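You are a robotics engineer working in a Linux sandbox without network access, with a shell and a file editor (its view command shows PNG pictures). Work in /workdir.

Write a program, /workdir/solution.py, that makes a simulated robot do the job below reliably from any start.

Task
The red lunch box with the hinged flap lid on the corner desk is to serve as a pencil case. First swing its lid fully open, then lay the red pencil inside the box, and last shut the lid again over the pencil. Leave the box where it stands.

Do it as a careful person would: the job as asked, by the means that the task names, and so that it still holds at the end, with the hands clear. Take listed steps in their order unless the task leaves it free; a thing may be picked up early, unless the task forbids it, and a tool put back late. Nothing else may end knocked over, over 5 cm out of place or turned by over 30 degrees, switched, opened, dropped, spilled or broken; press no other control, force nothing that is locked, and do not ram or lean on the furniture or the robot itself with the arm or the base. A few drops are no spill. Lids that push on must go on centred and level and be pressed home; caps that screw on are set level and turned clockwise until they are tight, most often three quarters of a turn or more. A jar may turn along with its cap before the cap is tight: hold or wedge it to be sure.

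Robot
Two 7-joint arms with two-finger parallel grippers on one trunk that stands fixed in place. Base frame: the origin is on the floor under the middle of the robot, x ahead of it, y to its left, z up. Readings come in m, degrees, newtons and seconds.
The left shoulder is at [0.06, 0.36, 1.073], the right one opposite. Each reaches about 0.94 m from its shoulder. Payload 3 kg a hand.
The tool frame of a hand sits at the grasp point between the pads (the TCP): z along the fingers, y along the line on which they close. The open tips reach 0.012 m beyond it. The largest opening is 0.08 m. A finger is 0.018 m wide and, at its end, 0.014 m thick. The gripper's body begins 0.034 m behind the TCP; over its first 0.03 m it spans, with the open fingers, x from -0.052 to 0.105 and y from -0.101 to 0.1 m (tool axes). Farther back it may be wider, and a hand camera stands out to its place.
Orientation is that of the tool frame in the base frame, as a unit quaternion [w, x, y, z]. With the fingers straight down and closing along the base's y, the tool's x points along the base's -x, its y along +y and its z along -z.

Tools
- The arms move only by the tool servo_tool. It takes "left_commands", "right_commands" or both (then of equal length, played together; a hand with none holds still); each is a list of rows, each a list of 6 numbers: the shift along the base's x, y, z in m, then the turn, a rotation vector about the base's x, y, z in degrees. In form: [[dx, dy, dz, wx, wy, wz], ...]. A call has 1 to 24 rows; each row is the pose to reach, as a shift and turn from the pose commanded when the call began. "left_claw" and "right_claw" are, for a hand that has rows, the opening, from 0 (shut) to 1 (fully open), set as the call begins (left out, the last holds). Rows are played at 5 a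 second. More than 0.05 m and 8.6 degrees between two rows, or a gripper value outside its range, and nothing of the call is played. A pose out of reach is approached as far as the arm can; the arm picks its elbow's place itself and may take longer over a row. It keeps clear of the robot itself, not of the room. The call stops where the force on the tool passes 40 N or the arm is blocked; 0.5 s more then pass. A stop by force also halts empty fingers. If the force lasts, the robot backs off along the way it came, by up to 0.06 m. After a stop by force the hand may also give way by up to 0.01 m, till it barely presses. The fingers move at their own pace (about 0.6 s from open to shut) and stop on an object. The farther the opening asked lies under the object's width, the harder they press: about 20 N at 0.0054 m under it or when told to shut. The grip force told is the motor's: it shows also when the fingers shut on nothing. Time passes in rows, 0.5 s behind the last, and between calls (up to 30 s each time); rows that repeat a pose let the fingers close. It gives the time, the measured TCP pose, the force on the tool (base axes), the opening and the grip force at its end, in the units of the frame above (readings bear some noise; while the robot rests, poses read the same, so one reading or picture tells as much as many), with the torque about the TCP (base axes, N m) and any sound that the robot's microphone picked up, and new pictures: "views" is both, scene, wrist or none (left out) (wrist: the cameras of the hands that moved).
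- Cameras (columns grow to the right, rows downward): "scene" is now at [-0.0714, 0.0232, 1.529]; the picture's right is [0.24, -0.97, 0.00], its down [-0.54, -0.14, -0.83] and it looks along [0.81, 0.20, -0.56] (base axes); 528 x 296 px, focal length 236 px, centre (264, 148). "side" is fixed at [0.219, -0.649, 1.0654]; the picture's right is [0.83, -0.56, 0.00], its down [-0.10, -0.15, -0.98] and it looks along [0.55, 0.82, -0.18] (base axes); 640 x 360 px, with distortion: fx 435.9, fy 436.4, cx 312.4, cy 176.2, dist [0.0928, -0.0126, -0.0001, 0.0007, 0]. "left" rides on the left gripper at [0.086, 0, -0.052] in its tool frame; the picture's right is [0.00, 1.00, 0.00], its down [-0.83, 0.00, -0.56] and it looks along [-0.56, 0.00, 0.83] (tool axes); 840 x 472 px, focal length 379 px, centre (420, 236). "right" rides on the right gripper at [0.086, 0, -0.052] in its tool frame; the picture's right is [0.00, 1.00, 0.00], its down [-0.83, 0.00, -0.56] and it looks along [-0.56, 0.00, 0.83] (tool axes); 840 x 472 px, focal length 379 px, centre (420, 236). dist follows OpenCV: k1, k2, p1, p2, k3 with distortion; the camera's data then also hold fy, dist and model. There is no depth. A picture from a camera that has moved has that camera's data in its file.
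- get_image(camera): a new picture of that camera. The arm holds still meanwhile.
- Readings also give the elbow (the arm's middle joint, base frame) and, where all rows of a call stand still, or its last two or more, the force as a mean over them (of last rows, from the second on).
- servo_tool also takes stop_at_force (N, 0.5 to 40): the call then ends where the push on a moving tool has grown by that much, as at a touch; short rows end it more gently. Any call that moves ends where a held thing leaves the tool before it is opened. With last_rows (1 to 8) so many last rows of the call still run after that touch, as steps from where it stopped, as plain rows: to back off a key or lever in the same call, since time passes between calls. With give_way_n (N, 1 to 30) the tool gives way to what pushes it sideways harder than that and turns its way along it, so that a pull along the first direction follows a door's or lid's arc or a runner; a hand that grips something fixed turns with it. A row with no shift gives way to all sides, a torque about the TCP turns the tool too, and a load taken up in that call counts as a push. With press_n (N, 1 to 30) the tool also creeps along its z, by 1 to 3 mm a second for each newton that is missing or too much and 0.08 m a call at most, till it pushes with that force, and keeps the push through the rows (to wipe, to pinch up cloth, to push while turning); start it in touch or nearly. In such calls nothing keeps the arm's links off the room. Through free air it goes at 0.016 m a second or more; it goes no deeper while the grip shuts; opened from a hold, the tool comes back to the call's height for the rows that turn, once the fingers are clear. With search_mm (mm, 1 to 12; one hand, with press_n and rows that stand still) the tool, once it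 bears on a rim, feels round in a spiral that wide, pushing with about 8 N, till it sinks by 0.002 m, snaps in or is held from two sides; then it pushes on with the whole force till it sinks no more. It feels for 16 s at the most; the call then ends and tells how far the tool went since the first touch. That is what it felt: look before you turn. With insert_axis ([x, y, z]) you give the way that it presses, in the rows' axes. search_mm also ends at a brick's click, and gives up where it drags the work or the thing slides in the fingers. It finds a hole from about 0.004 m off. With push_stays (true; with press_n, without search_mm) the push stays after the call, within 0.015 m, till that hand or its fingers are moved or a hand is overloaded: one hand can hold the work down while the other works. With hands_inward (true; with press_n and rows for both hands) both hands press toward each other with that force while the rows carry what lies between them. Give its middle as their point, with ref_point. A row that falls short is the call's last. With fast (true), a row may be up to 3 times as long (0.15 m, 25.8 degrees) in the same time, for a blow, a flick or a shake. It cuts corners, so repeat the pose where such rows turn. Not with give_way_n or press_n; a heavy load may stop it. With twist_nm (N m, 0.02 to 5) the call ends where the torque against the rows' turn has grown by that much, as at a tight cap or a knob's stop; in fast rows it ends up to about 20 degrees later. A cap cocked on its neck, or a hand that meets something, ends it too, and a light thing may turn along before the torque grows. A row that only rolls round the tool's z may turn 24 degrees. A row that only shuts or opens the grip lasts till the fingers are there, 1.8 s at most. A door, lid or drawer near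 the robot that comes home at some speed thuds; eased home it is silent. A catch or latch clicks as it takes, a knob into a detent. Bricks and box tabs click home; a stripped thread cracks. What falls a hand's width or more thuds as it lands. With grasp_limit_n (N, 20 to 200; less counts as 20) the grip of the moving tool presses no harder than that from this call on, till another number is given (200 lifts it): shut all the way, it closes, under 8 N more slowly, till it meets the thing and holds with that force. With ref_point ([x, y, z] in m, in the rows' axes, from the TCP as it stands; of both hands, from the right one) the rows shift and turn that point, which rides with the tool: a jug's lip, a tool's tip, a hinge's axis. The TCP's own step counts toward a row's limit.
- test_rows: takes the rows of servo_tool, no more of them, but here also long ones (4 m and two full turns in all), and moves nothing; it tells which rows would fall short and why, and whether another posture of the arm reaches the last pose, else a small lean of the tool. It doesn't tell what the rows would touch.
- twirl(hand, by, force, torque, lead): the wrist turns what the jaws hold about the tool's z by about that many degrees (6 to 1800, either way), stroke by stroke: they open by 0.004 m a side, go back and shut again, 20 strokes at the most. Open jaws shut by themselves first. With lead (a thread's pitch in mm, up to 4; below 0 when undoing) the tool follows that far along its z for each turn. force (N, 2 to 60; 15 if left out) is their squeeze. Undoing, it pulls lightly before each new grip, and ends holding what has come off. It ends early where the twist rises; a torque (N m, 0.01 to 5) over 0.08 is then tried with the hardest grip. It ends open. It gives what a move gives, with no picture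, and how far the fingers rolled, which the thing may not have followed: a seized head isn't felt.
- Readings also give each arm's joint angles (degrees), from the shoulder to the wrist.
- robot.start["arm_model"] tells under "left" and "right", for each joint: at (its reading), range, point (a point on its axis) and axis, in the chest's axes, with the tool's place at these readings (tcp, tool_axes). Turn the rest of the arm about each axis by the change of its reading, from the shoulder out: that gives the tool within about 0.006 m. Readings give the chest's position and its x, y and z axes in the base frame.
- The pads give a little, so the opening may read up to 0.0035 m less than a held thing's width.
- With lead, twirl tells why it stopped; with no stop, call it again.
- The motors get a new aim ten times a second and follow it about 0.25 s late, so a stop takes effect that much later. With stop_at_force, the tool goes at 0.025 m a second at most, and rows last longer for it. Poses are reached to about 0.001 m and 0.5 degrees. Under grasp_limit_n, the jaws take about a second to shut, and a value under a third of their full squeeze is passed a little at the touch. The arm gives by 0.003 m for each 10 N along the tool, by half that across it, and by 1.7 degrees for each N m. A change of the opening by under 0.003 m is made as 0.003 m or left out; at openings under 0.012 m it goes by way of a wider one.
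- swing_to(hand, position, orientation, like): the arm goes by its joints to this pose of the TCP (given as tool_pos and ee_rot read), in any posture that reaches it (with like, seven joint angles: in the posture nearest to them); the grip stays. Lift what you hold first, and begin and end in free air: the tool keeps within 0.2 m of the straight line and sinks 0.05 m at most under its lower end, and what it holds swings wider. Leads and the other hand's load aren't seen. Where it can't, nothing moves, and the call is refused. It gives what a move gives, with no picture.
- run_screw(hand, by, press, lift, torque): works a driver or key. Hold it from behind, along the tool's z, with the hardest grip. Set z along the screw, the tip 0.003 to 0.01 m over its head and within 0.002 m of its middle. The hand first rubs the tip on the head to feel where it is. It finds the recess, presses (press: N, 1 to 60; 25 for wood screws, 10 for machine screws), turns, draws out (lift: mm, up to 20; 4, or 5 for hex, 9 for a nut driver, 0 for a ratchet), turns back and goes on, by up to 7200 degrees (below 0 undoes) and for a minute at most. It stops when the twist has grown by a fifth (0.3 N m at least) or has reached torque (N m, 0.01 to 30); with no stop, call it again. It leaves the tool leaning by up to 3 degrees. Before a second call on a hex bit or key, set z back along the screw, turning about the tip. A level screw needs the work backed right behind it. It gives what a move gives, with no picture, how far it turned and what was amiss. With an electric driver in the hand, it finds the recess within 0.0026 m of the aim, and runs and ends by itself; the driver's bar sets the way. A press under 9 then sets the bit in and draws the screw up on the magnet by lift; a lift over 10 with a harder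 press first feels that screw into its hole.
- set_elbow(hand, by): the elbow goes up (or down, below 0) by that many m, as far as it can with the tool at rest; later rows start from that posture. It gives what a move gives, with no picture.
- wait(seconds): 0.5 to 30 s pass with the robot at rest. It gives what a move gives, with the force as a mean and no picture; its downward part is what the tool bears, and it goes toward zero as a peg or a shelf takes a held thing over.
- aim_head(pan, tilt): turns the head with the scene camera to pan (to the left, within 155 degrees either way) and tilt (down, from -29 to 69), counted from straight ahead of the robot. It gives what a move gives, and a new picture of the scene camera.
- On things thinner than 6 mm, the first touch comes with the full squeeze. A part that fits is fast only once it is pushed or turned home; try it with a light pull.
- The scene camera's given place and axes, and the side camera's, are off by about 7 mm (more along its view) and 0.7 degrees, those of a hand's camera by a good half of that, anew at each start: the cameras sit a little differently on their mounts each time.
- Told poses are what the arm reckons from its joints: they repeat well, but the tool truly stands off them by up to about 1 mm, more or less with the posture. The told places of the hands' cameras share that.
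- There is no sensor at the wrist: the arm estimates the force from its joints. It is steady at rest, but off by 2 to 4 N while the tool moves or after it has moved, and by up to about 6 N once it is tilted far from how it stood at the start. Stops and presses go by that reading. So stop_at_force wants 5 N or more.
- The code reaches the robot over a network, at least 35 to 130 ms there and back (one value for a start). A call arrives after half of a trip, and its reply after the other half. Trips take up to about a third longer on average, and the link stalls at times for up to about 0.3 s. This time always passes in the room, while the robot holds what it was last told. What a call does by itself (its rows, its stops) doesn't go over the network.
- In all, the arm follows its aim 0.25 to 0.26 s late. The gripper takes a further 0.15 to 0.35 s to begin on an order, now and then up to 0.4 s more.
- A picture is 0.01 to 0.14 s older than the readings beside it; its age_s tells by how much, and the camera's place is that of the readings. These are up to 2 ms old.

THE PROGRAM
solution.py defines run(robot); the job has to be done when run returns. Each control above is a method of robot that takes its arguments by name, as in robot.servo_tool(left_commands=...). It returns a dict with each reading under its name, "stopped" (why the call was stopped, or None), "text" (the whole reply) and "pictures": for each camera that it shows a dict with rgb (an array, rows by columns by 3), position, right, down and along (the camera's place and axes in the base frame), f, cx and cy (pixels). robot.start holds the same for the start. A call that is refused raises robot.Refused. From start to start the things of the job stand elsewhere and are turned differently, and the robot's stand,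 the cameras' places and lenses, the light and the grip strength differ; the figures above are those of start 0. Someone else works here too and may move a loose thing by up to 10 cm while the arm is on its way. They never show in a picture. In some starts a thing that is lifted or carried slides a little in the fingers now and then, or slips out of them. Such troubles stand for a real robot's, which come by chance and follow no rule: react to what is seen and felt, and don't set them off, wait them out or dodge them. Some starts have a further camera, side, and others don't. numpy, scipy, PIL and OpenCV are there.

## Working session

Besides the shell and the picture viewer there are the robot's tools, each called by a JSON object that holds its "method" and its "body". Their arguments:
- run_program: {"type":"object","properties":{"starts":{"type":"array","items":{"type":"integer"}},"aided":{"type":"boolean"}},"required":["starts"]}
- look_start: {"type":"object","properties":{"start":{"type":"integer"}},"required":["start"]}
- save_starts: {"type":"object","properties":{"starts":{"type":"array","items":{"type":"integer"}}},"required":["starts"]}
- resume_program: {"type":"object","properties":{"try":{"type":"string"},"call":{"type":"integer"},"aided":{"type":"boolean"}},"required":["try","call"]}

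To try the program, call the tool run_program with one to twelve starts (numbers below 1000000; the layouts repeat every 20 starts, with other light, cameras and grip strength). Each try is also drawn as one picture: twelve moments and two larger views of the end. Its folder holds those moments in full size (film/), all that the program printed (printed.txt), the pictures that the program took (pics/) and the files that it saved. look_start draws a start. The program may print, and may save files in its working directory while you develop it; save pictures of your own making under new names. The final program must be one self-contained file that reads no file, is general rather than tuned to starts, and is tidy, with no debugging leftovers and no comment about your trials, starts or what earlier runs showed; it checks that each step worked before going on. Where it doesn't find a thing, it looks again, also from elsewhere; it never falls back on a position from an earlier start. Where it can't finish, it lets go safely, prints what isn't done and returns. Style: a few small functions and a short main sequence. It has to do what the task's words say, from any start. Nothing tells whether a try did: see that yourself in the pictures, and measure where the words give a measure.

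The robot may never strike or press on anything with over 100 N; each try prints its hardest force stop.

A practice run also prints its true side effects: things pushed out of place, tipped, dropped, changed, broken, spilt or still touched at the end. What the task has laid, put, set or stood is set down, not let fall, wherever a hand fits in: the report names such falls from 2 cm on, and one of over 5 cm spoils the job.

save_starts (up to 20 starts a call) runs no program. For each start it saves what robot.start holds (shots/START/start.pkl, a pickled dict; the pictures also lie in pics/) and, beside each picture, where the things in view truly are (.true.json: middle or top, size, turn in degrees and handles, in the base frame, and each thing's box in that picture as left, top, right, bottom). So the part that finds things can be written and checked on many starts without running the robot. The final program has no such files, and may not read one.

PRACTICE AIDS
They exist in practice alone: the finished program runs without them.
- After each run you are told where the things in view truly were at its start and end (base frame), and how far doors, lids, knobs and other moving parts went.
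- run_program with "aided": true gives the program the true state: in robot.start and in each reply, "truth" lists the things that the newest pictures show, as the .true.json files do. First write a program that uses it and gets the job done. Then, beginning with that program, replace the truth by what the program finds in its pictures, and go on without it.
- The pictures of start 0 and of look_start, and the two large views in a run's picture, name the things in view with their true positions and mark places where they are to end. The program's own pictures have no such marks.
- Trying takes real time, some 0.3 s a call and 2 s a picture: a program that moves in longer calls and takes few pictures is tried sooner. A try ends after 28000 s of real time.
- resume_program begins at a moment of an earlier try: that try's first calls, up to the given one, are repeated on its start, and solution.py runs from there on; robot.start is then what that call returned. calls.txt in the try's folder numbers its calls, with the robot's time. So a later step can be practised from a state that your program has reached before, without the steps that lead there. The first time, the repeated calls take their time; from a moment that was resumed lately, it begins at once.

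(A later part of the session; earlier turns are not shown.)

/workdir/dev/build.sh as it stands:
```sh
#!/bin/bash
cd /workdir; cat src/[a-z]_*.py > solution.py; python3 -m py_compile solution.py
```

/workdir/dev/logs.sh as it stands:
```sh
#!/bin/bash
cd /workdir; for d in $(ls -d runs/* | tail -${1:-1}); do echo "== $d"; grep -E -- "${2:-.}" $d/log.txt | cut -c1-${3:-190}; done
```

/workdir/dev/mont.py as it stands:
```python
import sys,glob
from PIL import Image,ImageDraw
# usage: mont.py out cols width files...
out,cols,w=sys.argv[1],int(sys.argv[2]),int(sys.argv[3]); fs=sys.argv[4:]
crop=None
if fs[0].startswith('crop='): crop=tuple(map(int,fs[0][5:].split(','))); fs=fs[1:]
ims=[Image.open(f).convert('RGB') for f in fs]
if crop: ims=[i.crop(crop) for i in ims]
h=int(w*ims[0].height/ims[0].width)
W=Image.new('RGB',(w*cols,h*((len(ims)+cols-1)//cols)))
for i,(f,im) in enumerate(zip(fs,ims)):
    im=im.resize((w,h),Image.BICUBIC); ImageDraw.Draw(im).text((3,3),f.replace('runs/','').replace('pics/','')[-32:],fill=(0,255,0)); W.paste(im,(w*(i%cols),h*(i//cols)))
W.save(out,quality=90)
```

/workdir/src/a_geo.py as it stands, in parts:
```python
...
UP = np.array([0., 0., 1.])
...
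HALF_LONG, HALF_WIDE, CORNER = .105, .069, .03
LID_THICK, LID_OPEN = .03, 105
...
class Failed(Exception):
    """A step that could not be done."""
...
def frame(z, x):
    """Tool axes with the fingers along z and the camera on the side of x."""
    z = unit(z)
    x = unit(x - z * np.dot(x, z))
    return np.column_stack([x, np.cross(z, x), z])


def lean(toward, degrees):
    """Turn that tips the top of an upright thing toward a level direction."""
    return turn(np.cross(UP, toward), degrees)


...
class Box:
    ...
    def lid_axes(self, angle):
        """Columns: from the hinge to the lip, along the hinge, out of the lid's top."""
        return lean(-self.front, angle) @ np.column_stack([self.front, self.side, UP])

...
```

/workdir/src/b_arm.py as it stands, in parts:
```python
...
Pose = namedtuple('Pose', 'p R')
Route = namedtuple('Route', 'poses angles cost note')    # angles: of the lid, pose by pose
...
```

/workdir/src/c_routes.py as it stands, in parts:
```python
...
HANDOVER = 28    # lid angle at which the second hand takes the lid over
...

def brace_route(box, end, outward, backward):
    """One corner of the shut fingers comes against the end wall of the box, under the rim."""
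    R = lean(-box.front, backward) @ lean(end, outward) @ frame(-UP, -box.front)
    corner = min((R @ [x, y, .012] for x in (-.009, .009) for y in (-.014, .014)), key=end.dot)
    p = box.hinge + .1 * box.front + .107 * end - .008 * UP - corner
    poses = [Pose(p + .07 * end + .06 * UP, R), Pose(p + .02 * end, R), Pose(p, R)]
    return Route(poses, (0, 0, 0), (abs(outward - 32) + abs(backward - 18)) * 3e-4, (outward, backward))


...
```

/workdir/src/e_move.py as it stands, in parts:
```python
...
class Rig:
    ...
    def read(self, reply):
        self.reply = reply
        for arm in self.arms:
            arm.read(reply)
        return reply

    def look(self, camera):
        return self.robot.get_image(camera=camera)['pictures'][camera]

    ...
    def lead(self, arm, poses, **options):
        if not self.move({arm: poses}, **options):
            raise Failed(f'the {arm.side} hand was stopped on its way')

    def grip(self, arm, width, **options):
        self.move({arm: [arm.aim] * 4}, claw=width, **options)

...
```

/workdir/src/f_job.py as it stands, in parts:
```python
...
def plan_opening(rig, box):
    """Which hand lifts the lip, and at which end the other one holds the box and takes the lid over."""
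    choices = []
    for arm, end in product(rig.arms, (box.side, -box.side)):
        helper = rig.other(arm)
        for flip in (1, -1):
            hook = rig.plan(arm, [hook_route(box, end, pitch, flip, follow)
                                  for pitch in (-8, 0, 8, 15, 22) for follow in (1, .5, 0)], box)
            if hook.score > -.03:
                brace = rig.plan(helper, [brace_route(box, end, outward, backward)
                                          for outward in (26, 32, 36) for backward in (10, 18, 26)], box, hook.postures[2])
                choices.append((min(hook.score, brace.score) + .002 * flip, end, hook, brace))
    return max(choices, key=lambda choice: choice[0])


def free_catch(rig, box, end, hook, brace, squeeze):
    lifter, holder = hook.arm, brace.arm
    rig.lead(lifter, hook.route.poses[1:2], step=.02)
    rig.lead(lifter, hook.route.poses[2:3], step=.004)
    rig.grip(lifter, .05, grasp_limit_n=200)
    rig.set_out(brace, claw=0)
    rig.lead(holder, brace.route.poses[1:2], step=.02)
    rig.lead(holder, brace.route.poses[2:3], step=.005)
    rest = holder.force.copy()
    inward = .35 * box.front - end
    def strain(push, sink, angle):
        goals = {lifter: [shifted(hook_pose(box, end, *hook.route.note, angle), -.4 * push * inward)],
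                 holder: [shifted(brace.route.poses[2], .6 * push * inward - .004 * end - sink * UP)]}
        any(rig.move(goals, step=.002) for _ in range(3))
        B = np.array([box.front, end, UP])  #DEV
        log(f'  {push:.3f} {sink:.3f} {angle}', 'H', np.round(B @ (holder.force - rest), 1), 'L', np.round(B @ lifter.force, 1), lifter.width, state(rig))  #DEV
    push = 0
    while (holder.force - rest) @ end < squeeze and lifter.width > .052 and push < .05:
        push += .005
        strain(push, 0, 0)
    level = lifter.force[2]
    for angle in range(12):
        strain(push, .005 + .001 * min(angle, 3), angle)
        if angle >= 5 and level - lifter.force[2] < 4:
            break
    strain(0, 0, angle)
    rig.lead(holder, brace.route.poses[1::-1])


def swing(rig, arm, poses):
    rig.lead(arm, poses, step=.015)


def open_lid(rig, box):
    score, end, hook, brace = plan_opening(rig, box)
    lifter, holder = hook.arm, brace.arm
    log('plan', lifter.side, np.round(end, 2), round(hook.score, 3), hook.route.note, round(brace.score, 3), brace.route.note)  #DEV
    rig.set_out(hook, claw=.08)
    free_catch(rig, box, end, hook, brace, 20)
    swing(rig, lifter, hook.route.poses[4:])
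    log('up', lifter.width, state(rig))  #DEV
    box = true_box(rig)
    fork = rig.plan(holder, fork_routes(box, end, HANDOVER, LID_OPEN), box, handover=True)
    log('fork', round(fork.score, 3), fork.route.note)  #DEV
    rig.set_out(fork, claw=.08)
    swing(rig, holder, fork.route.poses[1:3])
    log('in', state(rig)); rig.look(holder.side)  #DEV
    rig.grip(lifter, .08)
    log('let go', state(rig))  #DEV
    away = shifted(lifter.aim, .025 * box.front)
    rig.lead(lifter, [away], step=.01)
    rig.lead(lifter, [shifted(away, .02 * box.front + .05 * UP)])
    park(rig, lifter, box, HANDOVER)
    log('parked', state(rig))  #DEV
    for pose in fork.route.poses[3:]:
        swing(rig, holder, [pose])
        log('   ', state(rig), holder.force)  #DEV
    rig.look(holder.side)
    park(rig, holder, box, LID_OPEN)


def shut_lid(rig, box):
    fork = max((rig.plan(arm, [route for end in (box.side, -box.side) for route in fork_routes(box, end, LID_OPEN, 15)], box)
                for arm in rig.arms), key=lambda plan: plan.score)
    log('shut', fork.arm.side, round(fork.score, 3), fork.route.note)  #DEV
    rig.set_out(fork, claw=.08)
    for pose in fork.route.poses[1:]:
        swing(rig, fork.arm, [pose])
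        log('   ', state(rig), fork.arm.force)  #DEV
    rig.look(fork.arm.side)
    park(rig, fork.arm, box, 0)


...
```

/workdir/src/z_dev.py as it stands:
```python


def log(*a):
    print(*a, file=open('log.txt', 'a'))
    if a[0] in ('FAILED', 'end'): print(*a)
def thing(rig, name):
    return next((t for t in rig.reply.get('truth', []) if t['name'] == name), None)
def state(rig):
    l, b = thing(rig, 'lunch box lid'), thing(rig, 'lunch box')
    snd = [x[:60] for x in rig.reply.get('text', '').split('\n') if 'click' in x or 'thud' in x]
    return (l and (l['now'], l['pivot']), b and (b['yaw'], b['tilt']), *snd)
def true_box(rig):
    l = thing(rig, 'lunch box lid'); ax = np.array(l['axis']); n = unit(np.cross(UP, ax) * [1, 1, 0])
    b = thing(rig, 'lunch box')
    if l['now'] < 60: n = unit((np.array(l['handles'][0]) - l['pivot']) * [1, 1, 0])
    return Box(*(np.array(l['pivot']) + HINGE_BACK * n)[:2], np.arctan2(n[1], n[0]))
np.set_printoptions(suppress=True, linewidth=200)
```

{"method": "run_program", "body": {"starts": [2,5,15], "aided": true}}

```text
start 2: the program ran to its end; ended at 54 s after 29 calls; force stops 3, the hardest at 42 N; side effects: none; picture: runs/037_start2/film.png
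truly, at the start (base frame, m): lunch box lid middle [0.753, -0.111, 0.797], turned to -0.0 degrees (shut 0.0, open 105.0); pencil middle [0.744, 0.097, 0.734], turned 57.0 degrees; circuit sketch middle [0.707, 0.114, 0.73], its own corners [[0.599, 0.132, 0.73], [0.681, 0.008, 0.73], [0.814, 0.096, 0.73], [0.733, 0.22, 0.73]], 100% lying open; memory card box middle [0.819, 0.281, 0.741], turned 20.0 degrees; coaster middle [0.819, 0.281, 0.732], turned 0.0 degrees; mug cover middle [0.965, 0.129, 0.834], turned 0.0 degrees
truly, at the end (base frame, m): lunch box lid middle [0.751, -0.104, 0.801], turned to 2.6 degrees (shut 0.0, open 105.0); pencil middle [0.744, 0.097, 0.734], turned 57.0 degrees; lunch box middle [0.752, -0.102, 0.752], turned -20.0 degrees; timing sketch middle [0.751, -0.104, 0.73], its own corners [[0.732, -0.257, 0.73], [0.881, -0.186, 0.73], [0.77, 0.049, 0.73], [0.621, -0.021, 0.731]], 100% lying open; circuit sketch middle [0.707, 0.114, 0.73], its own corners [[0.599, 0.132, 0.73], [0.681, 0.008, 0.73], [0.814, 0.096, 0.73], [0.733, 0.22, 0.73]], 100% lying open; pen middle [0.971, -0.25, 0.734], turned 0.0 degrees; fleece wrap middle [0.87, -0.511, 0.79], its own corners [[1.167, -0.591, 0.765], [0.685, -0.237, 0.658], [0.789, -0.497, 0.42], [1.068, -0.633, 0.594]], 17% lying open; test wire middle [0.934, 0.134, 0.731]; mug middle [0.947, 0.132, 0.773], turned 170.0 degrees; mug cover middle [0.965, 0.129, 0.834], turned 0.0 degrees; memory card box middle [0.819, 0.281, 0.741], turned 20.0 degrees; coaster middle [0.819, 0.281, 0.732], turned 0.0 degrees; office chair seat middle [1.015, -0.426, 0.556], turned to -0.0 degrees (shut 0.0, open 360.0)
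truly, parts that move: lunch box lid turns from 0 (shut) to 105 (open) degrees: -0 at the start, -0 to 3.7 on the way, 2.6 at the end; office chair seat turns from 0 (shut) to 360 (open) degrees: -0 at the start, -0 to -0 on the way, -0 at the end
FAILED the left hand was stopped on its way
end ((2.6, [0.777, -0.036, 0.775]), (-20.0, 0))

start 5: the program crashed; ended at 68 s after 33 calls; force stops 3, the hardest at 40 N; side effects: lunch box lid is still touched; picture: runs/037_start5/film.png
truly, at the start (base frame, m): lunch box lid middle [0.658, 0.058, 0.797], turned to -0.0 degrees (shut 0.0, open 105.0); pencil middle [0.6, 0.327, 0.734], turned 132.0 degrees; circuit sketch middle [0.657, 0.264, 0.73], its own corners [[0.549, 0.282, 0.73], [0.631, 0.158, 0.73], [0.764, 0.246, 0.73], [0.683, 0.37, 0.73]], 100% lying open; lunch box middle [0.658, 0.055, 0.752], turned -180.0 degrees; timing sketch middle [0.712, 0.032, 0.73], its own corners [[0.691, -0.121, 0.73], [0.841, -0.052, 0.73], [0.732, 0.184, 0.73], [0.583, 0.116, 0.73]], 100% lying open
truly, at the end (base frame, m): lunch box lid middle [0.655, 0.042, 0.82], turned to 18.9 degrees (shut 0.0, open 105.0); pencil middle [0.6, 0.327, 0.734], turned 132.0 degrees; lunch box middle [0.655, 0.051, 0.752], turned -176.0 degrees; timing sketch middle [0.71, 0.03, 0.73], its own corners [[0.69, -0.122, 0.73], [0.84, -0.053, 0.73], [0.731, 0.183, 0.73], [0.581, 0.114, 0.73]], 100% lying open; circuit sketch middle [0.657, 0.264, 0.73], its own corners [[0.549, 0.282, 0.73], [0.631, 0.158, 0.73], [0.764, 0.246, 0.73], [0.683, 0.37, 0.73]], 100% lying open; test wire middle [0.884, 0.284, 0.731]; mug cover middle [0.915, 0.279, 0.834], turned 0.0 degrees; mug middle [0.897, 0.282, 0.773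], turned 170.0 degrees; memory card box middle [0.769, 0.431, 0.741], turned 20.0 degrees; coaster middle [0.769, 0.431, 0.732], turned 0.0 degrees; pen middle [0.921, -0.1, 0.734], turned 0.0 degrees
truly, parts that move: lunch box lid turns from 0 (shut) to 105 (open) degrees: -0 at the start, -0 to 28.1 on the way, 18.9 at the end
Traceback (most recent call last):
  File "solution.py", line 481, in run
    open_lid(rig, box)
    ~~~~~~~~^^^^^^^^^^
  File "solution.py", line 449, in open_lid
    log('let go', state(rig))  #DEV
                  ~~~~~^^^^^
  File "solution.py", line 496, in state
    return (l and (l['now'], l['pivot']), b and (b['yaw'], b['tilt']), *snd)
                                                           ~^^^^^^^^
KeyError: 'tilt'

start 15: the program crashed; ended at 54 s after 29 calls; force stops 0; side effects: lunch box was pushed out of place; lunch box lid is still touched; picture: runs/037_start15/film.png
truly, at the start (base frame, m): lunch box lid middle [0.709, -0.141, 0.797], turned to -0.0 degrees (shut 0.0, open 105.0); pencil middle [0.654, 0.193, 0.734], turned -94.0 degrees; circuit sketch middle [0.657, 0.114, 0.73], its own corners [[0.549, 0.132, 0.73], [0.631, 0.008, 0.73], [0.764, 0.096, 0.73], [0.683, 0.22, 0.73]], 100% lying open
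truly, at the end (base frame, m): lunch box lid middle [0.687, -0.149, 0.832], turned to 0.0 degrees (shut 0.0, open 105.0); pencil middle [0.654, 0.193, 0.734], turned -94.0 degrees; lunch box top [0.711, -0.135, 0.775], turned 114.0 degrees; lunch box middle [0.704, -0.139, 0.79], turned 114.0 degrees; circuit sketch middle [0.657, 0.114, 0.73], its own corners [[0.549, 0.132, 0.73], [0.631, 0.008, 0.73], [0.764, 0.096, 0.73], [0.683, 0.22, 0.73]], 100% lying open; timing sketch middle [0.712, -0.113, 0.73], its own corners [[0.692, -0.265, 0.73], [0.841, -0.196, 0.73], [0.731, 0.04, 0.73], [0.582, -0.03, 0.731]], 100% lying open; pen middle [0.921, -0.25, 0.734], turned 0.0 degrees; test wire middle [0.884, 0.134, 0.731]; mug cover middle [0.915, 0.129, 0.834], turned 0.0 degrees; mug middle [0.897, 0.132, 0.773], turned 170.0 degrees; memory card box middle [0.769, 0.281, 0.741], turned 20.0 degrees; coaster middle [0.769, 0.281, 0.732], turned 0.0 degrees; fleece wrap middle [0.82, -0.511, 0.79], its own corners [[1.117, -0.591, 0.765], [0.635, -0.237, 0.658], [0.739, -0.497, 0.42], [1.018, -0.633, 0.594]], 17% lying open
truly, parts that move: lunch box lid turns from 0 (shut) to 105 (open) degrees: -0 at the start, -0 to 0.1 on the way, 0 at the end; office chair seat turns from 0 (shut) to 360 (open) degrees: -0 at the start, -0 to -0 on the way, -0 at the end
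Traceback (most recent call last):
  File "solution.py", line 481, in run
    open_lid(rig, box)
    ~~~~~~~~^^^^^^^^^^
  File "solution.py", line 441, in open_lid
    log('up', lifter.width, state(rig))  #DEV
                            ~~~~~^^^^^
  File "solution.py", line 496, in state
    return (l and (l['now'], l['pivot']), b and (b['yaw'], b['tilt']), *snd)
                                                           ~^^^^^^^^
KeyError: 'tilt'
```

```bash
cd /workdir; bash dev/logs.sh 3 | grep -v ' 0.000 0 H'
```

```text
== runs/037_start15
park left 0.018
park right 0.017
plan right [-0.33  0.94  0.  ] 0.008 (0, 1, 1) 0.015 (32, 18)
  0.020 0.005 0 H [-11.2  21.1  11.1] L [ 12.2 -19.8   0.9] 0.0595 ((0.0, [0.639, -0.17, 0.775]), (110.0, 0))
  0.020 0.006 1 H [-12.1  21.3  13.2] L [ 12.4 -20.3  -2.2] 0.0594 ((0.1, [0.638, -0.169, 0.776]), (110.0, 1))
  0.020 0.007 2 H [-11.5  21.5  14. ] L [ 11.4 -19.9  -7.4] 0.0594 ((0.1, [0.638, -0.169, 0.776]), (110.0, 1))
  0.020 0.008 3 H [-10.1  20.   14.6] L [ 10.1 -19.9 -10.2] 0.0594 ((0.1, [0.638, -0.17, 0.776]), (110.0, 2))
  0.020 0.008 4 H [-9.2 19.6 14.7] L [  9.6 -19.3  -9.2] 0.0594 ((0.1, [0.637, -0.17, 0.776]), (110.0, 3))
  0.020 0.008 5 H [-8.7 19.5 14.4] L [  6.9 -18.6  -8.7] 0.0594 ((0.1, [0.637, -0.17, 0.776]), (110.0, 4))
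  0.020 0.008 6 H [-8.3 19.2 14.9] L [  6.9 -17.8  -7.1] 0.0594 ((0.1, [0.636, -0.17, 0.776]), (110.0, 5))
  0.020 0.008 7 H [-8.6 19.7 16.3] L [  6.8 -18.8  -8. ] 0.0594 ((0.1, [0.636, -0.17, 0.776]), (110.0, 6))
  0.020 0.008 8 H [-8.4 19.8 17.1] L [  8.1 -17.   -9. ] 0.0594 ((0.1, [0.636, -0.171, 0.776]), (110.0, 6))
  0.020 0.008 9 H [-7.3 19.4 16.9] L [  7.2 -16.6 -11.8] 0.0594 ((0.1, [0.636, -0.171, 0.776]), (110.0, 7))
  0.020 0.008 10 H [-7.8 20.8 18.3] L [  9.1 -18.  -11.5] 0.0594 ((0.1, [0.636, -0.172, 0.776]), (110.0, 8))
  0.020 0.008 11 H [-9.1 21.1 19.3] L [  7.9 -17.5 -11.2] 0.0594 ((0.1, [0.636, -0.172, 0.776]), (110.0, 9))
  0.000 0.000 11 H [ 0.9 -0.2  6.1] L [-1.6 -0.9 -5.3] 0.0588 ((0.0, [0.638, -0.169, 0.772]), (112.0, 12))
== runs/037_start2
park left 0.017
park right 0.017
plan right [-0.96  0.27 -0.  ] 0.01 (0, 1, 1) 0.02 (26, 18)
  0.025 0.005 0 H [-10.2  25.9   9.9] L [ 10.4 -26.8  -0.2] 0.0591 ((0.1, [0.779, -0.045, 0.775]), (-18.0, 0))
  0.025 0.006 1 H [-9.3 27.4 13. ] L [ 10.2 -27.8  -7.6] 0.0591 ((0.1, [0.779, -0.045, 0.776]), (-19.0, 1))
  0.025 0.007 2 H [-9.5 27.4 14.3] L [  9.4 -27.9 -10.6] 0.0589 ((0.1, [0.779, -0.045, 0.776]), (-19.0, 2))
  0.025 0.008 3 H [-10.1  29.1  16.8] L [  9.2 -29.6 -12. ] 0.0589 ((0.2, [0.779, -0.045, 0.777]), (-19.0, 2))
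  0.025 0.008 4 H [-9.3 28.4 16.1] L [ 10.8 -28.5 -10. ] 0.0591 ((1.9, [0.78, -0.046, 0.776]), (-19.0, 2))
  0.025 0.008 5 H [-9.6 29.  16.9] L [ 11.  -27.4 -11. ] 0.0591 ((2.1, [0.781, -0.046, 0.776]), (-19.0, 2))
  0.025 0.008 6 H [-9.9 29.1 18.8] L [ 11.2 -27.6 -11.8] 0.0591 ((2.4, [0.781, -0.046, 0.776]), (-19.0, 3))
  0.025 0.008 7 H [-10.8  30.6  18.8] L [ 10.6 -28.  -12.4] 0.0591 ((2.5, [0.781, -0.045, 0.777]), (-19.0, 3))
  0.025 0.008 8 H [-10.8  30.6  19.5] L [ 11.2 -28.2 -13.1] 0.0591 ((2.7, [0.782, -0.046, 0.777]), (-19.0, 4))
  0.025 0.008 9 H [-10.7  29.9  20.3] L [ 12.1 -28.8 -14.7] 0.0592 ((2.8, [0.782, -0.046, 0.778]), (-19.0, 5))
   !! stopped in row 3 (left hand): the force on the tool passed its limit at 41 N (the readings are from after the stop); the commanded pose is now the measured one []
   !! stopped in row 11 (left hand): the force on the tool passed its limit at 41 N (the readings are from after the stop); the commanded pose is now the measured one []
   !! stopped in row 11 (left hand): the force on the tool passed its limit at 42 N (the readings are from after the stop); the commanded pose is now the measured one []
  0.025 0.008 10 H [-3.2  6.2  2.2] L [ 3.6 -7.2 -0.5] 0.0505 ((3.7, [0.794, -0.053, 0.784]), (-24.0, 7))
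  0.000 0.000 10 H [-5.7  4.1  2.7] L [ 5.8 -7.1  0.2] 0.0507 ((2.5, [0.78, -0.04, 0.78]), (-20.0, 6))
   !! None ['left hand out of reach, approached as far as the arm can: row 3 (row 3: the arm would meet the other arm; short by 0.009 m and 0.0 degrees)']
FAILED the left hand was stopped on its way
end ((2.6, [0.777, -0.036, 0.775]), (-20.0, 0))
== runs/037_start5
park left 0.019
park right 0.018
plan left [-1.  0.  0.] 0.009 (0, 1, 1) 0.019 (26, 18)
  0.020 0.005 0 H [-12.2  23.1  11.7] L [  9.9 -26.    0.3] 0.0603 ((0.1, [0.661, -0.012, 0.775]), (-178.0, 1))
  0.020 0.006 1 H [-13.1  22.6  13.6] L [ 10.8 -22.9  -0.8] 0.0603 ((2.4, [0.662, -0.011, 0.775]), (-178.0, 0))
  0.020 0.007 2 H [-11.2  21.   13.4] L [ 10.3 -24.4  -1.5] 0.0603 ((3.2, [0.662, -0.011, 0.775]), (-178.0, 0))
  0.020 0.008 3 H [-12.3  21.9  15.9] L [  9.3 -25.1  -5.5] 0.0603 ((3.5, [0.662, -0.011, 0.775]), (-178.0, 1))
  0.020 0.008 4 H [-13.   23.1  15.6] L [ 10.4 -24.9  -6.9] 0.0603 ((3.6, [0.662, -0.011, 0.776]), (-178.0, 1))
  0.020 0.008 5 H [-13.5  23.5  16.7] L [  9.1 -23.7  -8.7] 0.0603 ((3.8, [0.662, -0.011, 0.776]), (-178.0, 1))
  0.020 0.008 6 H [-13.9  25.1  16.9] L [  9.5 -26.5 -10.4] 0.0603 ((4.0, [0.662, -0.011, 0.776]), (-178.0, 2))
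  0.020 0.008 7 H [-15.1  26.4  18.9] L [ 10.9 -26.1 -10.5] 0.0603 ((4.2, [0.662, -0.011, 0.776]), (-178.0, 2))
  0.020 0.008 8 H [-15.1  26.2  19.7] L [ 10.4 -26.6 -12.2] 0.0603 ((4.4, [0.662, -0.011, 0.777]), (-178.0, 3))
   !! stopped in row 2 (right hand): the force on the tool passed its limit at 40 N (the readings are from after the stop); the commanded pose is now the measured one []
   !! stopped in row 7 (right hand): the force on the tool passed its limit at 40 N (the readings are from after the stop); the commanded pose is now the measured one []
   !! stopped in row 9 (right hand): the force on the tool passed its limit at 40 N (the readings are from after the stop); the commanded pose is now the measured one []
  0.020 0.008 9 H [-0.7  1.6 -0.9] L [ 1.3 -5.3 -0.9] 0.0555 ((9.9, [0.673, -0.006, 0.775]), (-174.0, 0))
  0.000 0.000 9 H [-3.5  8.3  9.8] L [  5.  -11.   -5.8] 0.0555 ((7.6, [0.667, -0.012, 0.776]), (-176.0, 3))
up 0.0555 ((27.8, [0.66, -0.018, 0.778]), (-176.0, 2))
fork -0.011 ((0.11, 0, 0, 0), (0.11, 15, 0, 0.008))
in ((28.1, [0.66, -0.018, 0.779]), (-176.0, 2))
```

```bash
cd /workdir; python3 - <<'E'
s=open('/workdir/src/z_dev.py').read()
s=s.replace("b['tilt']","b.get('tilt', '>15')")
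open('/workdir/src/z_dev.py','w').write(s)
s=open('/workdir/src/c_routes.py').read()
s=s.replace(".1 * box.front + .107 * end",".108 * box.front + .107 * end").replace("abs(outward - 32) + abs(backward - 18)","abs(outward - 34) + abs(backward - 18)")
open('/workdir/src/c_routes.py','w').write(s)
s=open('/workdir/src/f_job.py').read()
s=s.replace("for outward in (26, 32, 36)","for outward in (31, 34, 37)").replace("inward = .35 *","inward = .15 *")
a=s.index("    push = 0\n"); b=s.index("    rig.lead(holder, brace.route.poses[1::-1])")
s=s[:a]+'''    push = sink = 0
    while (holder.force - rest) @ end < squeeze - 5 and lifter.width > .052 and push < .05:
        push += .005
        strain(push, 0, 0)
    for angle in (0, 0, 0, .7, 1.4, 2.1, 2.8, 3.5, 4.2, 5):
        load = holder.force - rest
        push += np.clip((squeeze - load @ end) / 1500, -.002, .002)
        sink += np.clip((.75 * squeeze - load[2]) / 3000, 0, .003 if angle == 0 else .0006)
        strain(push, sink, angle)
    strain(0, .004, angle)
'''+s[b:]
s=s.replace("free_catch(rig, box, end, hook, brace, 20)","free_catch(rig, box, end, hook, brace, 27)")
s=s.replace("    swing(rig, lifter, hook.route.poses[4:])\n","    if thing(rig, 'lunch box lid')['now'] < 1.5: raise Failed('catch')\n    swing(rig, lifter, hook.route.poses[4:])\n")
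open('/workdir/src/f_job.py','w').write(s)
E
bash dev/build.sh
```

```text
(no output)
```

{"method": "run_program", "body": {"starts": [15,2], "aided": true}}

```text
start 15: the program ran to its end; ended at 50 s after 27 calls; force stops 0; side effects: lunch box lid is still touched; picture: runs/038_start15/film.png
truly, at the start (base frame, m): lunch box lid middle [0.709, -0.141, 0.797], turned to -0.0 degrees (shut 0.0, open 105.0); pencil middle [0.654, 0.193, 0.734], turned -94.0 degrees; circuit sketch middle [0.657, 0.114, 0.73], its own corners [[0.549, 0.132, 0.73], [0.631, 0.008, 0.73], [0.764, 0.096, 0.73], [0.683, 0.22, 0.73]], 100% lying open
truly, at the end (base frame, m): lunch box lid middle [0.705, -0.143, 0.807], turned to 0.0 degrees (shut 0.0, open 105.0); pencil middle [0.654, 0.193, 0.734], turned -94.0 degrees; lunch box middle [0.705, -0.14, 0.762], turned 112.0 degrees; timing sketch middle [0.712, -0.115, 0.73], its own corners [[0.691, -0.268, 0.73], [0.841, -0.199, 0.73], [0.733, 0.037, 0.73], [0.583, -0.031, 0.731]], 100% lying open; circuit sketch middle [0.657, 0.114, 0.73], its own corners [[0.549, 0.132, 0.73], [0.631, 0.008, 0.73], [0.764, 0.096, 0.73], [0.683, 0.22, 0.73]], 100% lying open; pen middle [0.921, -0.25, 0.734], turned 0.0 degrees; test wire middle [0.884, 0.134, 0.731]; mug cover middle [0.915, 0.129, 0.834], turned 0.0 degrees; mug middle [0.897, 0.132, 0.773], turned 170.0 degrees; memory card box middle [0.769, 0.281, 0.741], turned 20.0 degrees; coaster middle [0.769, 0.281, 0.732], turned 0.0 degrees; fleece wrap middle [0.82, -0.511, 0.79], its own corners [[1.117, -0.591, 0.765], [0.635, -0.237, 0.658], [0.739, -0.497, 0.42], [1.018, -0.633, 0.594]], 17% lying open; office chair seat middle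 [0.965, -0.426, 0.556], turned to -0.0 degrees (shut 0.0, open 360.0)
truly, parts that move: lunch box lid turns from 0 (shut) to 105 (open) degrees: -0 at the start, -0 to 0.1 on the way, 0 at the end; office chair seat turns from 0 (shut) to 360 (open) degrees: -0 at the start, -0 to -0 on the way, -0 at the end
FAILED catch
end ((0.0, [0.638, -0.168, 0.779]), (112.0, 6))

start 2: the program ran to its end; ended at 108 s after 59 calls; force stops 1, the hardest at 44 N; side effects: none; picture: runs/038_start2/film.png
truly, at the start (base frame, m): lunch box lid middle [0.753, -0.111, 0.797], turned to -0.0 degrees (shut 0.0, open 105.0); pencil middle [0.744, 0.097, 0.734], turned 57.0 degrees; circuit sketch middle [0.707, 0.114, 0.73], its own corners [[0.599, 0.132, 0.73], [0.681, 0.008, 0.73], [0.814, 0.096, 0.73], [0.733, 0.22, 0.73]], 100% lying open; memory card box middle [0.819, 0.281, 0.741], turned 20.0 degrees; coaster middle [0.819, 0.281, 0.732], turned 0.0 degrees; mug cover middle [0.965, 0.129, 0.834], turned 0.0 degrees
truly, at the end (base frame, m): lunch box lid middle [0.751, -0.089, 0.797], turned to -0.0 degrees (shut 0.0, open 105.0); pencil middle [0.744, 0.097, 0.734], turned 57.0 degrees; lunch box middle [0.752, -0.087, 0.752], turned -22.0 degrees; timing sketch middle [0.762, -0.116, 0.73], its own corners [[0.742, -0.269, 0.73], [0.891, -0.2, 0.73], [0.782, 0.036, 0.73], [0.633, -0.033, 0.731]], 100% lying open; circuit sketch middle [0.707, 0.114, 0.73], its own corners [[0.599, 0.132, 0.73], [0.681, 0.008, 0.73], [0.814, 0.096, 0.73], [0.733, 0.22, 0.73]], 100% lying open; test wire middle [0.934, 0.134, 0.731]; pen middle [0.971, -0.25, 0.734], turned 0.0 degrees; mug cover middle [0.965, 0.129, 0.834], turned 0.0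 degrees; mug middle [0.947, 0.132, 0.773], turned 170.0 degrees; memory card box middle [0.819, 0.281, 0.741], turned 20.0 degrees; coaster middle [0.819, 0.281, 0.732], turned 0.0 degrees
truly, parts that move: lunch box lid turns from 0 (shut) to 105 (open) degrees: -0 at the start, -0 to 26.3 on the way, -0 at the end; office chair seat turns from 0 (shut) to 360 (open) degrees: -0 at the start, -0 to -0 on the way, -0 at the end
FAILED the right hand was stopped on its way
end ((-0.0, [0.779, -0.021, 0.775]), (-22.0, 0))
```

```bash
cd /workdir; bash dev/logs.sh 2 | grep -v ' 0.000 0 H'
```

```text
== runs/038_start15
park left 0.018
park right 0.017
plan right [-0.33  0.94  0.  ] 0.008 (0, 1, 1) 0.016 (31, 26)
  0.026 0.003 0 H [-10.4  26.    5.1] L [ 10.9 -27.1   0.9] 0.0584 ((-0.0, [0.641, -0.174, 0.775]), (111.0, 1))
  0.027 0.006 0 H [-10.3  26.6  10.1] L [ 12.8 -27.4   0.8] 0.0584 ((-0.0, [0.641, -0.174, 0.775]), (112.0, 1))
  0.027 0.009 0 H [-11.1  28.5  15. ] L [ 13.5 -29.5   1.4] 0.0584 ((-0.0, [0.641, -0.174, 0.775]), (111.0, 0))
  0.026 0.010 0.7 H [-11.   28.1  16.9] L [ 13.7 -28.6   0.4] 0.0584 ((0.0, [0.641, -0.174, 0.775]), (111.0, 1))
  0.025 0.010 1.4 H [-11.1  25.7  18.1] L [ 13.4 -26.4  -2.8] 0.0584 ((0.0, [0.641, -0.174, 0.775]), (111.0, 1))
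  0.026 0.011 2.1 H [-12.2  28.7  19.1] L [ 12.9 -26.1  -8.6] 0.0584 ((0.0, [0.64, -0.175, 0.775]), (111.0, 1))
  0.025 0.011 2.8 H [-12.5  28.1  19.6] L [ 13.9 -25.4  -9.5] 0.0584 ((0.0, [0.64, -0.175, 0.775]), (111.0, 2))
  0.024 0.011 3.5 H [-12.6  27.   20.5] L [ 12.4 -25.5 -11.1] 0.0584 ((0.0, [0.64, -0.175, 0.776]), (111.0, 2))
  0.024 0.011 4.2 H [-12.9  27.8  20.6] L [ 13.  -25.6 -13.2] 0.0584 ((0.1, [0.64, -0.175, 0.776]), (111.0, 2))
  0.024 0.011 5 H [-12.4  27.   21.6] L [ 12.9 -25.9 -14.5] 0.0585 ((0.1, [0.64, -0.175, 0.776]), (111.0, 3))
  0.000 0.004 5 H [0.9 2.3 8.4] L [ 1.1 -2.2 -6.8] 0.0585 ((0.0, [0.638, -0.17, 0.774]), (112.0, 4))
FAILED catch
end ((0.0, [0.638, -0.168, 0.779]), (112.0, 6))
== runs/038_start2
park left 0.017
park right 0.017
plan right [-0.96  0.27 -0.  ] 0.01 (0, 1, 1) 0.02 (31, 18)
  0.027 0.003 0 H [-5.1 27.3 10.2] L [  6.9 -27.9  -0.2] 0.0595 ((0.1, [0.779, -0.046, 0.775]), (-19.0, 0))
  0.027 0.006 0 H [-5.7 29.1 13.3] L [  6.8 -28.5  -0.4] 0.0595 ((0.1, [0.779, -0.047, 0.776]), (-19.0, 1))
  0.025 0.008 0 H [-6.  28.  15.9] L [  6.1 -27.5  -0.9] 0.0595 ((0.1, [0.779, -0.047, 0.776]), (-19.0, 1))
  0.025 0.009 0.7 H [-5.7 26.9 17.2] L [  5.9 -27.3  -2.7] 0.0595 ((0.1, [0.779, -0.047, 0.776]), (-19.0, 1))
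  0.025 0.010 1.4 H [-6.1 28.8 17.7] L [  6.7 -28.7 -10.2] 0.0595 ((0.1, [0.779, -0.047, 0.777]), (-19.0, 1))
  0.024 0.010 2.1 H [-5.8 25.9 17.3] L [  7.3 -25.8  -1. ] 0.0592 ((3.5, [0.78, -0.047, 0.776]), (-19.0, 0))
  0.024 0.011 2.8 H [-5.2 25.6 16.6] L [  8.3 -25.9  -2.1] 0.0592 ((3.6, [0.781, -0.048, 0.775]), (-19.0, 1))
  0.025 0.011 3.5 H [-5.8 29.  18.6] L [  8.7 -27.6  -5.7] 0.0592 ((3.7, [0.781, -0.048, 0.776]), (-20.0, 1))
  0.024 0.012 4.2 H [-5.4 26.5 18.4] L [  8.6 -25.5  -6.8] 0.0592 ((3.7, [0.781, -0.048, 0.776]), (-20.0, 1))
  0.024 0.012 5 H [-6.1 28.6 20.4] L [  8.6 -27.3  -8.9] 0.0592 ((3.9, [0.781, -0.048, 0.776]), (-20.0, 1))
  0.000 0.004 5 H [-0.6 -0.4  3.5] L [ 1.7 -1.7 -2.6] 0.0592 ((4.6, [0.778, -0.04, 0.775]), (-18.0, 0))
up 0.0554 ((26.2, [0.778, -0.036, 0.781]), (-21.0, 4))
fork -0.001 ((0.11, 20, 0, 0), (0.11, 40, 0, 0.008))
in ((26.3, [0.778, -0.036, 0.781]), (-21.0, 4))
let go ((2.6, [0.783, -0.03, 0.775]), (-27.0, 0))
park right 0.015
parked ((2.6, [0.783, -0.03, 0.775]), (-27.0, 0))
    ((2.6, [0.783, -0.03, 0.775]), (-27.0, 0)) [ 2.1  1.2 -0.1]
    ((2.6, [0.783, -0.03, 0.775]), (-27.0, 0)) [ 0.8 -0.4 -0.3]
    ((2.6, [0.783, -0.03, 0.775]), (-27.0, 0)) [ 2.5 -1.5  1.2]
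    ((2.6, [0.783, -0.03, 0.775]), (-27.0, 0)) [ 1.9 -2.4 -0.7]
    ((2.6, [0.783, -0.03, 0.775]), (-27.0, 0)) [ 1.7 -1.3 -0.1]
    ((2.6, [0.783, -0.03, 0.775]), (-27.0, 0)) [ 2.1 -1.  -1.5]
    ((2.6, [0.783, -0.03, 0.775]), (-27.0, 0)) [ 3.5  0.  -1.8]
    ((2.6, [0.783, -0.03, 0.775]), (-27.0, 0)) [ 0.9  0.4 -1.7]
    ((2.6, [0.783, -0.03, 0.775]), (-27.0, 0)) [ 3.2 -1.  -0.8]
    ((2.6, [0.783, -0.03, 0.775]), (-27.0, 0)) [ 0.4  0.2 -0.7]
park left 0.015
shut right 0.024 ((0.11, 0, 15, 0), (0.11, 40, 0, 0.008))
    ((2.6, [0.783, -0.03, 0.775]), (-27.0, 0)) [ 0.2 -1.1 -0.5]
    ((2.6, [0.783, -0.03, 0.775]), (-27.0, 0)) [-0.9 -0.8 -0.8]
    ((2.6, [0.783, -0.03, 0.775]), (-27.0, 0)) [-0.4 -0.4 -1.4]
    ((2.6, [0.783, -0.03, 0.775]), (-27.0, 0)) [ 0.7 -1.  -1.6]
    ((2.6, [0.783, -0.03, 0.775]), (-27.0, 0)) [ 0.  -1.6 -0.6]
    ((2.6, [0.783, -0.03, 0.775]), (-27.0, 0)) [ 0.1 -1.6 -1.8]
    ((2.6, [0.783, -0.03, 0.775]), (-27.0, 0)) [ 1.4 -1.8 -2.2]
    ((2.6, [0.783, -0.03, 0.775]), (-27.0, 0)) [ 0.1 -1.9 -2.2]
    ((2.6, [0.783, -0.03, 0.775]), (-27.0, 0)) [ 0.1 -1.1 -1.5]
    ((-0.0, [0.775, -0.022, 0.776]), (-22.0, 0), 'heard: click') [0.5 0.5 6.9]
   !! stopped in row 2 (right hand): the force on the tool passed its limit at 44 N (the readings are from after the stop); the commanded pose is now the measured one []
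FAILED the right hand was stopped on its way
end ((-0.0, [0.779, -0.021, 0.775]), (-22.0, 0))
```

```bash
cd /workdir; d=runs/038_start2; ls $d/pics $d/film | tr '\n' ' '; python3 dev/mont.py dev/m.jpg 2 700 $(ls $d/pics/*.png | grep -v /000_ | head -1) $(ls $d/film/* | sed -n '6,8p')
```

```text
runs/038_start2/film: 00_0s.png 01_15s.png 02_25s.png 03_36s.png 04_42s.png 05_55s.png 06_61s.png 07_71s.png 08_77s.png 09_96s.png 10_102s.png 11_108s.png  runs/038_start2/pics: 000_left.json 000_left.png 000_right.json 000_right.png 000_scene.json 000_scene.png 000_side.json 000_side.png 038_left.json 038_left.png 057_left.json 057_left.png 
```

View /workdir/dev/m.jpg

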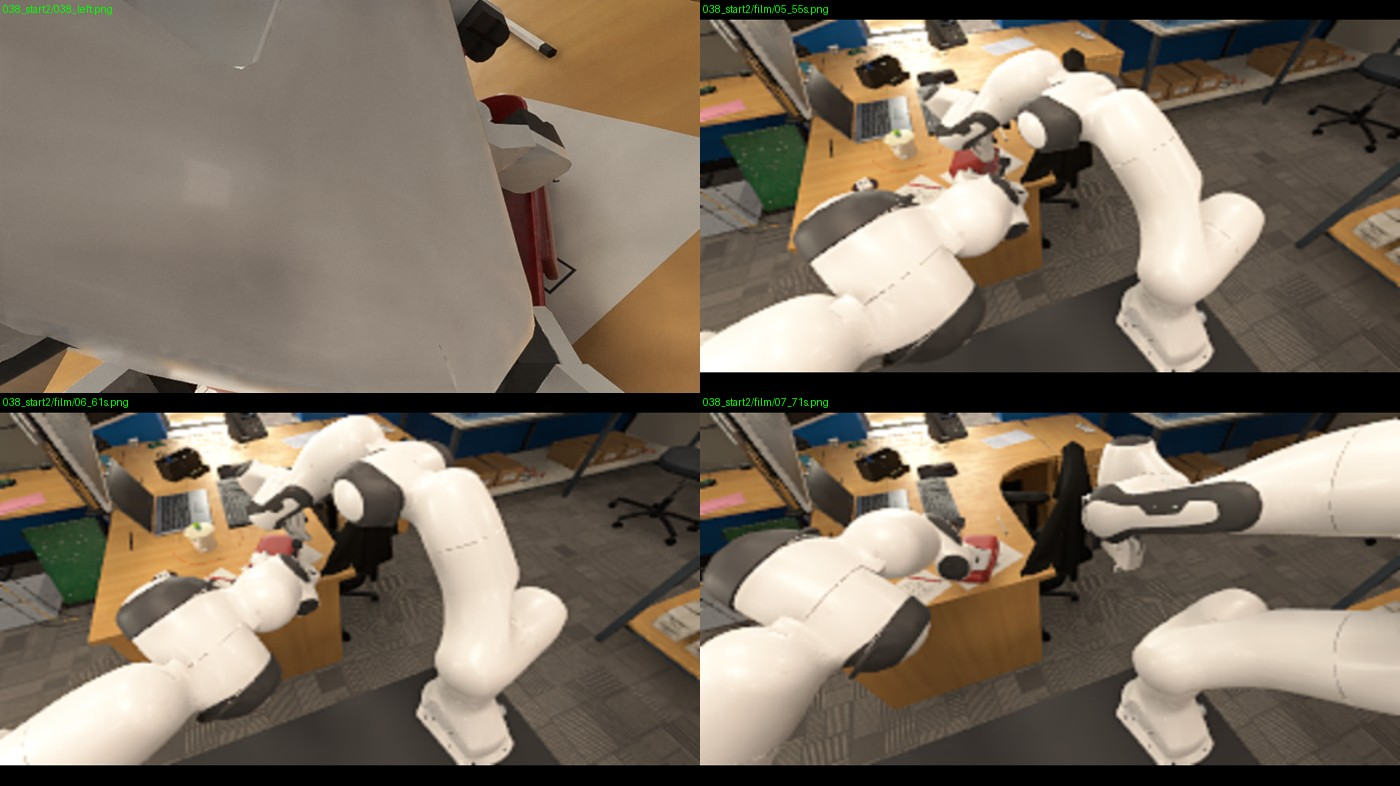

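```bash
cd /workdir; python3 - <<'E'
s=open('/workdir/src/c_routes.py').read()
a=s.index("def brace_route")
s=s[:a]+'''def brace_route(box, end, outward, spin, backward):
    """One corner of the shut fingers comes against the end wall of the box, under the rim."""
    camera = end * np.sin(np.radians(spin)) - box.front * np.cos(np.radians(spin))
    R = lean(-box.front, backward) @ lean(end, outward) @ frame(-UP, camera)
    corner = min((R @ [x, y, .012] for x in (-.009, .009) for y in (-.014, .014)), key=end.dot)
    p = box.hinge + .108 * box.front + .107 * end - .007 * UP - corner
    poses = [Pose(p + .07 * end + .06 * UP, R), Pose(p + .02 * end, R), Pose(p, R)]
    return Route(poses, (0, 0, 0), abs(spin - 45) * 1e-4, (outward, spin, backward))


def fork_pose(box, end, angle, radius, bearing, dip, slack, out=0.):
    """Open jaws astride the lid's end: bearing turns them toward the lip, dip out of the lid's plane.

    The lower finger lies at the given radius from the hinge, by slack under the rim.
    """
    radial, _, normal = box.lid_axes(angle).T
    away = end * np.cos(np.radians(bearing)) + radial * np.sin(np.radians(bearing))
    z = -away * np.cos(np.radians(dip)) - normal * np.sin(np.radians(dip))
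    skew = np.radians(max(0, 55 - angle))
    R = frame(z, (radial - away * np.dot(radial, away)) * np.cos(skew) + normal * np.sin(skew))
    across = R[:, 1] * np.sign(R[:, 1] @ normal)
    finger = box.hinge + radius * radial + (HALF_LONG - CORNER) * end + .012 * away - slack * normal
    return Pose(finger + .04 * across - out * z, R)


def fork_route(box, end, first, last, low, high):
    """Carries the lid from one angle to the other; low and high: fork_pose's shape at the two extremes."""
    def pose(angle, out=0.):
        share = max(0, (angle - HANDOVER) / (LID_OPEN - HANDOVER))
        return fork_pose(box, end, angle, *(np.array(low) * (1 - share) + np.array(high) * share), out)
    angles = np.linspace(first, last, 10)
    poses = [pose(first, .07), pose(first, .04)] + [pose(angle) for angle in angles] + [pose(last, .05)]
    cost = (abs(low[2]) + abs(high[2])) * 2e-4 + (.1 - low[0]) * .05
    return Route(poses, np.r_[first, first, angles, last], cost, (low, high))


def fork_routes(box, end, first, last):
    lows = [(.1, bearing, dip, .012 + dip * 3e-4) for bearing in (0, 20, 35) for dip in (0, 15)]
    lows += [(.08, 0, dip, .012 + dip * 3e-4) for dip in (0, 15) if first < last]
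    highs = [(.105, bearing, dip, .03) for bearing in (15, 40, 65) for dip in (-18, 0, 18)]
    highs += [(.07, 5, dip, .03) for dip in (-18, 0)]
    return [fork_route(box, end, first, last, low, high) for low, high in product(lows, highs)]
'''
open('/workdir/src/c_routes.py','w').write(s)
s=open('/workdir/src/f_job.py').read()
s=s.replace("""[brace_route(box, end, outward, backward)
                                          for outward in (31, 34, 37) for backward in (10, 18, 26)]""","""[brace_route(box, end, *slant, backward)
                                          for slant in ((38, 30), (42, 45), (50, 60)) for backward in (0, 10, 20, 28)]""")
s=s.replace("""    for angle in (0, 0, 0, .7, 1.4, 2.1, 2.8, 3.5, 4.2, 5):
""","""    pulls = [0]
    for angle in (0, 0, 0, 1, 2, 3, 4, 5, 6, 7, 8, 9):
""").replace("""        strain(push, sink, angle)
    strain(0, .004, angle)
""","""        strain(push, sink, angle)
        pulls.append(level - lifter.force[2])
        if angle >= 3 and pulls[-1] < max(4, max(pulls) - 6):
            break
    strain(0, .004, angle)
    rig.grip(lifter, .064)
""").replace("    rest = holder.force.copy()\n","    rest, level = holder.force.copy(), lifter.force[2]\n")
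s=s.replace("    log('let go', state(rig))  #DEV\n","    log('let go', state(rig))  #DEV\n    if thing(rig, 'lunch box lid')['now'] < 10: raise Failed('handover')\n")
s=s.replace("; rig.look(holder.side)  #DEV","  #DEV").replace("    rig.look(holder.side)\n","").replace("    rig.look(fork.arm.side)\n","")
s=s.replace("        log('   ', state(rig), holder.force)","        log('    sw', state(rig))").replace("        log('   ', state(rig), fork.arm.force)","        log('    sw', state(rig))")
open('/workdir/src/f_job.py','w').write(s)
E
bash dev/build.sh
```

```text
(no output)
```

{"method": "run_program", "body": {"starts": [15,2], "aided": true}}

```text
start 15: the program ran to its end; ended at 62 s after 33 calls; force stops 1, the hardest at 40 N; side effects: none; picture: runs/039_start15/film.png
truly, at the start (base frame, m): lunch box lid middle [0.709, -0.141, 0.797], turned to -0.0 degrees (shut 0.0, open 105.0); pencil middle [0.654, 0.193, 0.734], turned -94.0 degrees; circuit sketch middle [0.657, 0.114, 0.73], its own corners [[0.549, 0.132, 0.73], [0.631, 0.008, 0.73], [0.764, 0.096, 0.73], [0.683, 0.22, 0.73]], 100% lying open
truly, at the end (base frame, m): lunch box lid middle [0.699, -0.154, 0.797], turned to -0.0 degrees (shut 0.0, open 105.0); pencil middle [0.654, 0.193, 0.734], turned -94.0 degrees; timing sketch middle [0.709, -0.12, 0.73], its own corners [[0.693, -0.273, 0.73], [0.841, -0.2, 0.73], [0.726, 0.033, 0.73], [0.578, -0.04, 0.731]], 100% lying open; lunch box middle [0.696, -0.156, 0.752], turned 125.0 degrees; circuit sketch middle [0.657, 0.114, 0.73], its own corners [[0.549, 0.132, 0.73], [0.631, 0.008, 0.73], [0.764, 0.096, 0.73], [0.683, 0.22, 0.73]], 100% lying open; pen middle [0.921, -0.25, 0.734], turned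 0.0 degrees; test wire middle [0.884, 0.134, 0.731]; mug cover middle [0.915, 0.129, 0.834], turned 0.0 degrees; mug middle [0.897, 0.132, 0.773], turned 170.0 degrees; memory card box middle [0.769, 0.281, 0.741], turned 20.0 degrees; coaster middle [0.769, 0.281, 0.732], turned 0.0 degrees; fleece wrap middle [0.82, -0.511, 0.79], its own corners [[1.117, -0.591, 0.765], [0.635, -0.237, 0.658], [0.739, -0.497, 0.42], [1.018, -0.633, 0.594]], 17% lying open; office chair seat middle [0.965, -0.426, 0.556], turned to -0.0 degrees (shut 0.0, open 360.0)
truly, parts that move: lunch box lid turns from 0 (shut) to 105 (open) degrees: -0 at the start, -0 to -0 on the way, -0 at the end; office chair seat turns from 0 (shut) to 360 (open) degrees: -0 at the start, -0 to -0 on the way, -0 at the end
FAILED catch
end ((-0.0, [0.638, -0.197, 0.775]), (125.0, 0))

start 2: the program ran to its end; ended at 50 s after 27 calls; force stops 0; side effects: lunch box lid is still touched; picture: runs/039_start2/film.png
truly, at the start (base frame, m): lunch box lid middle [0.753, -0.111, 0.797], turned to -0.0 degrees (shut 0.0, open 105.0); pencil middle [0.744, 0.097, 0.734], turned 57.0 degrees; circuit sketch middle [0.707, 0.114, 0.73], its own corners [[0.599, 0.132, 0.73], [0.681, 0.008, 0.73], [0.814, 0.096, 0.73], [0.733, 0.22, 0.73]], 100% lying open; memory card box middle [0.819, 0.281, 0.741], turned 20.0 degrees; coaster middle [0.819, 0.281, 0.732], turned 0.0 degrees; mug cover middle [0.965, 0.129, 0.834], turned 0.0 degrees
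truly, at the end (base frame, m): lunch box lid middle [0.773, -0.101, 0.797], turned to -0.0 degrees (shut 0.0, open 105.0); pencil middle [0.744, 0.097, 0.734], turned 57.0 degrees; timing sketch middle [0.763, -0.117, 0.73], its own corners [[0.739, -0.269, 0.73], [0.89, -0.204, 0.73], [0.788, 0.035, 0.73], [0.636, -0.03, 0.731]], 100% lying open; lunch box middle [0.775, -0.099, 0.752], turned -37.0 degrees; pen middle [0.971, -0.25, 0.734], turned 0.0 degrees; circuit sketch middle [0.707, 0.114, 0.73], its own corners [[0.599, 0.132, 0.73], [0.681, 0.008, 0.73], [0.814, 0.096, 0.73], [0.733, 0.22, 0.73]], 100% lying open; fleece wrap middle [0.87, -0.511, 0.79], its own corners [[1.167, -0.591, 0.765], [0.685, -0.237, 0.658], [0.789, -0.497, 0.42], [1.068, -0.633, 0.594]], 17% lying open; test wire middle [0.934, 0.134, 0.731]; mug middle [0.947, 0.132, 0.773], turned 170.0 degrees; mug cover middle [0.965, 0.129, 0.834], turned 0.0 degrees; office chair seat middle [1.015, -0.426, 0.556], turned to -0.0 degrees (shut 0.0, open 360.0)
truly, parts that move: lunch box lid turns from 0 (shut) to 105 (open) degrees: -0 at the start, -0 to 0.1 on the way, -0 at the end; office chair seat turns from 0 (shut) to 360 (open) degrees: -0 at the start, -0 to -0 on the way, -0 at the end
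FAILED catch
end ((-0.0, [0.817, -0.042, 0.775]), (-37.0, 0))
```

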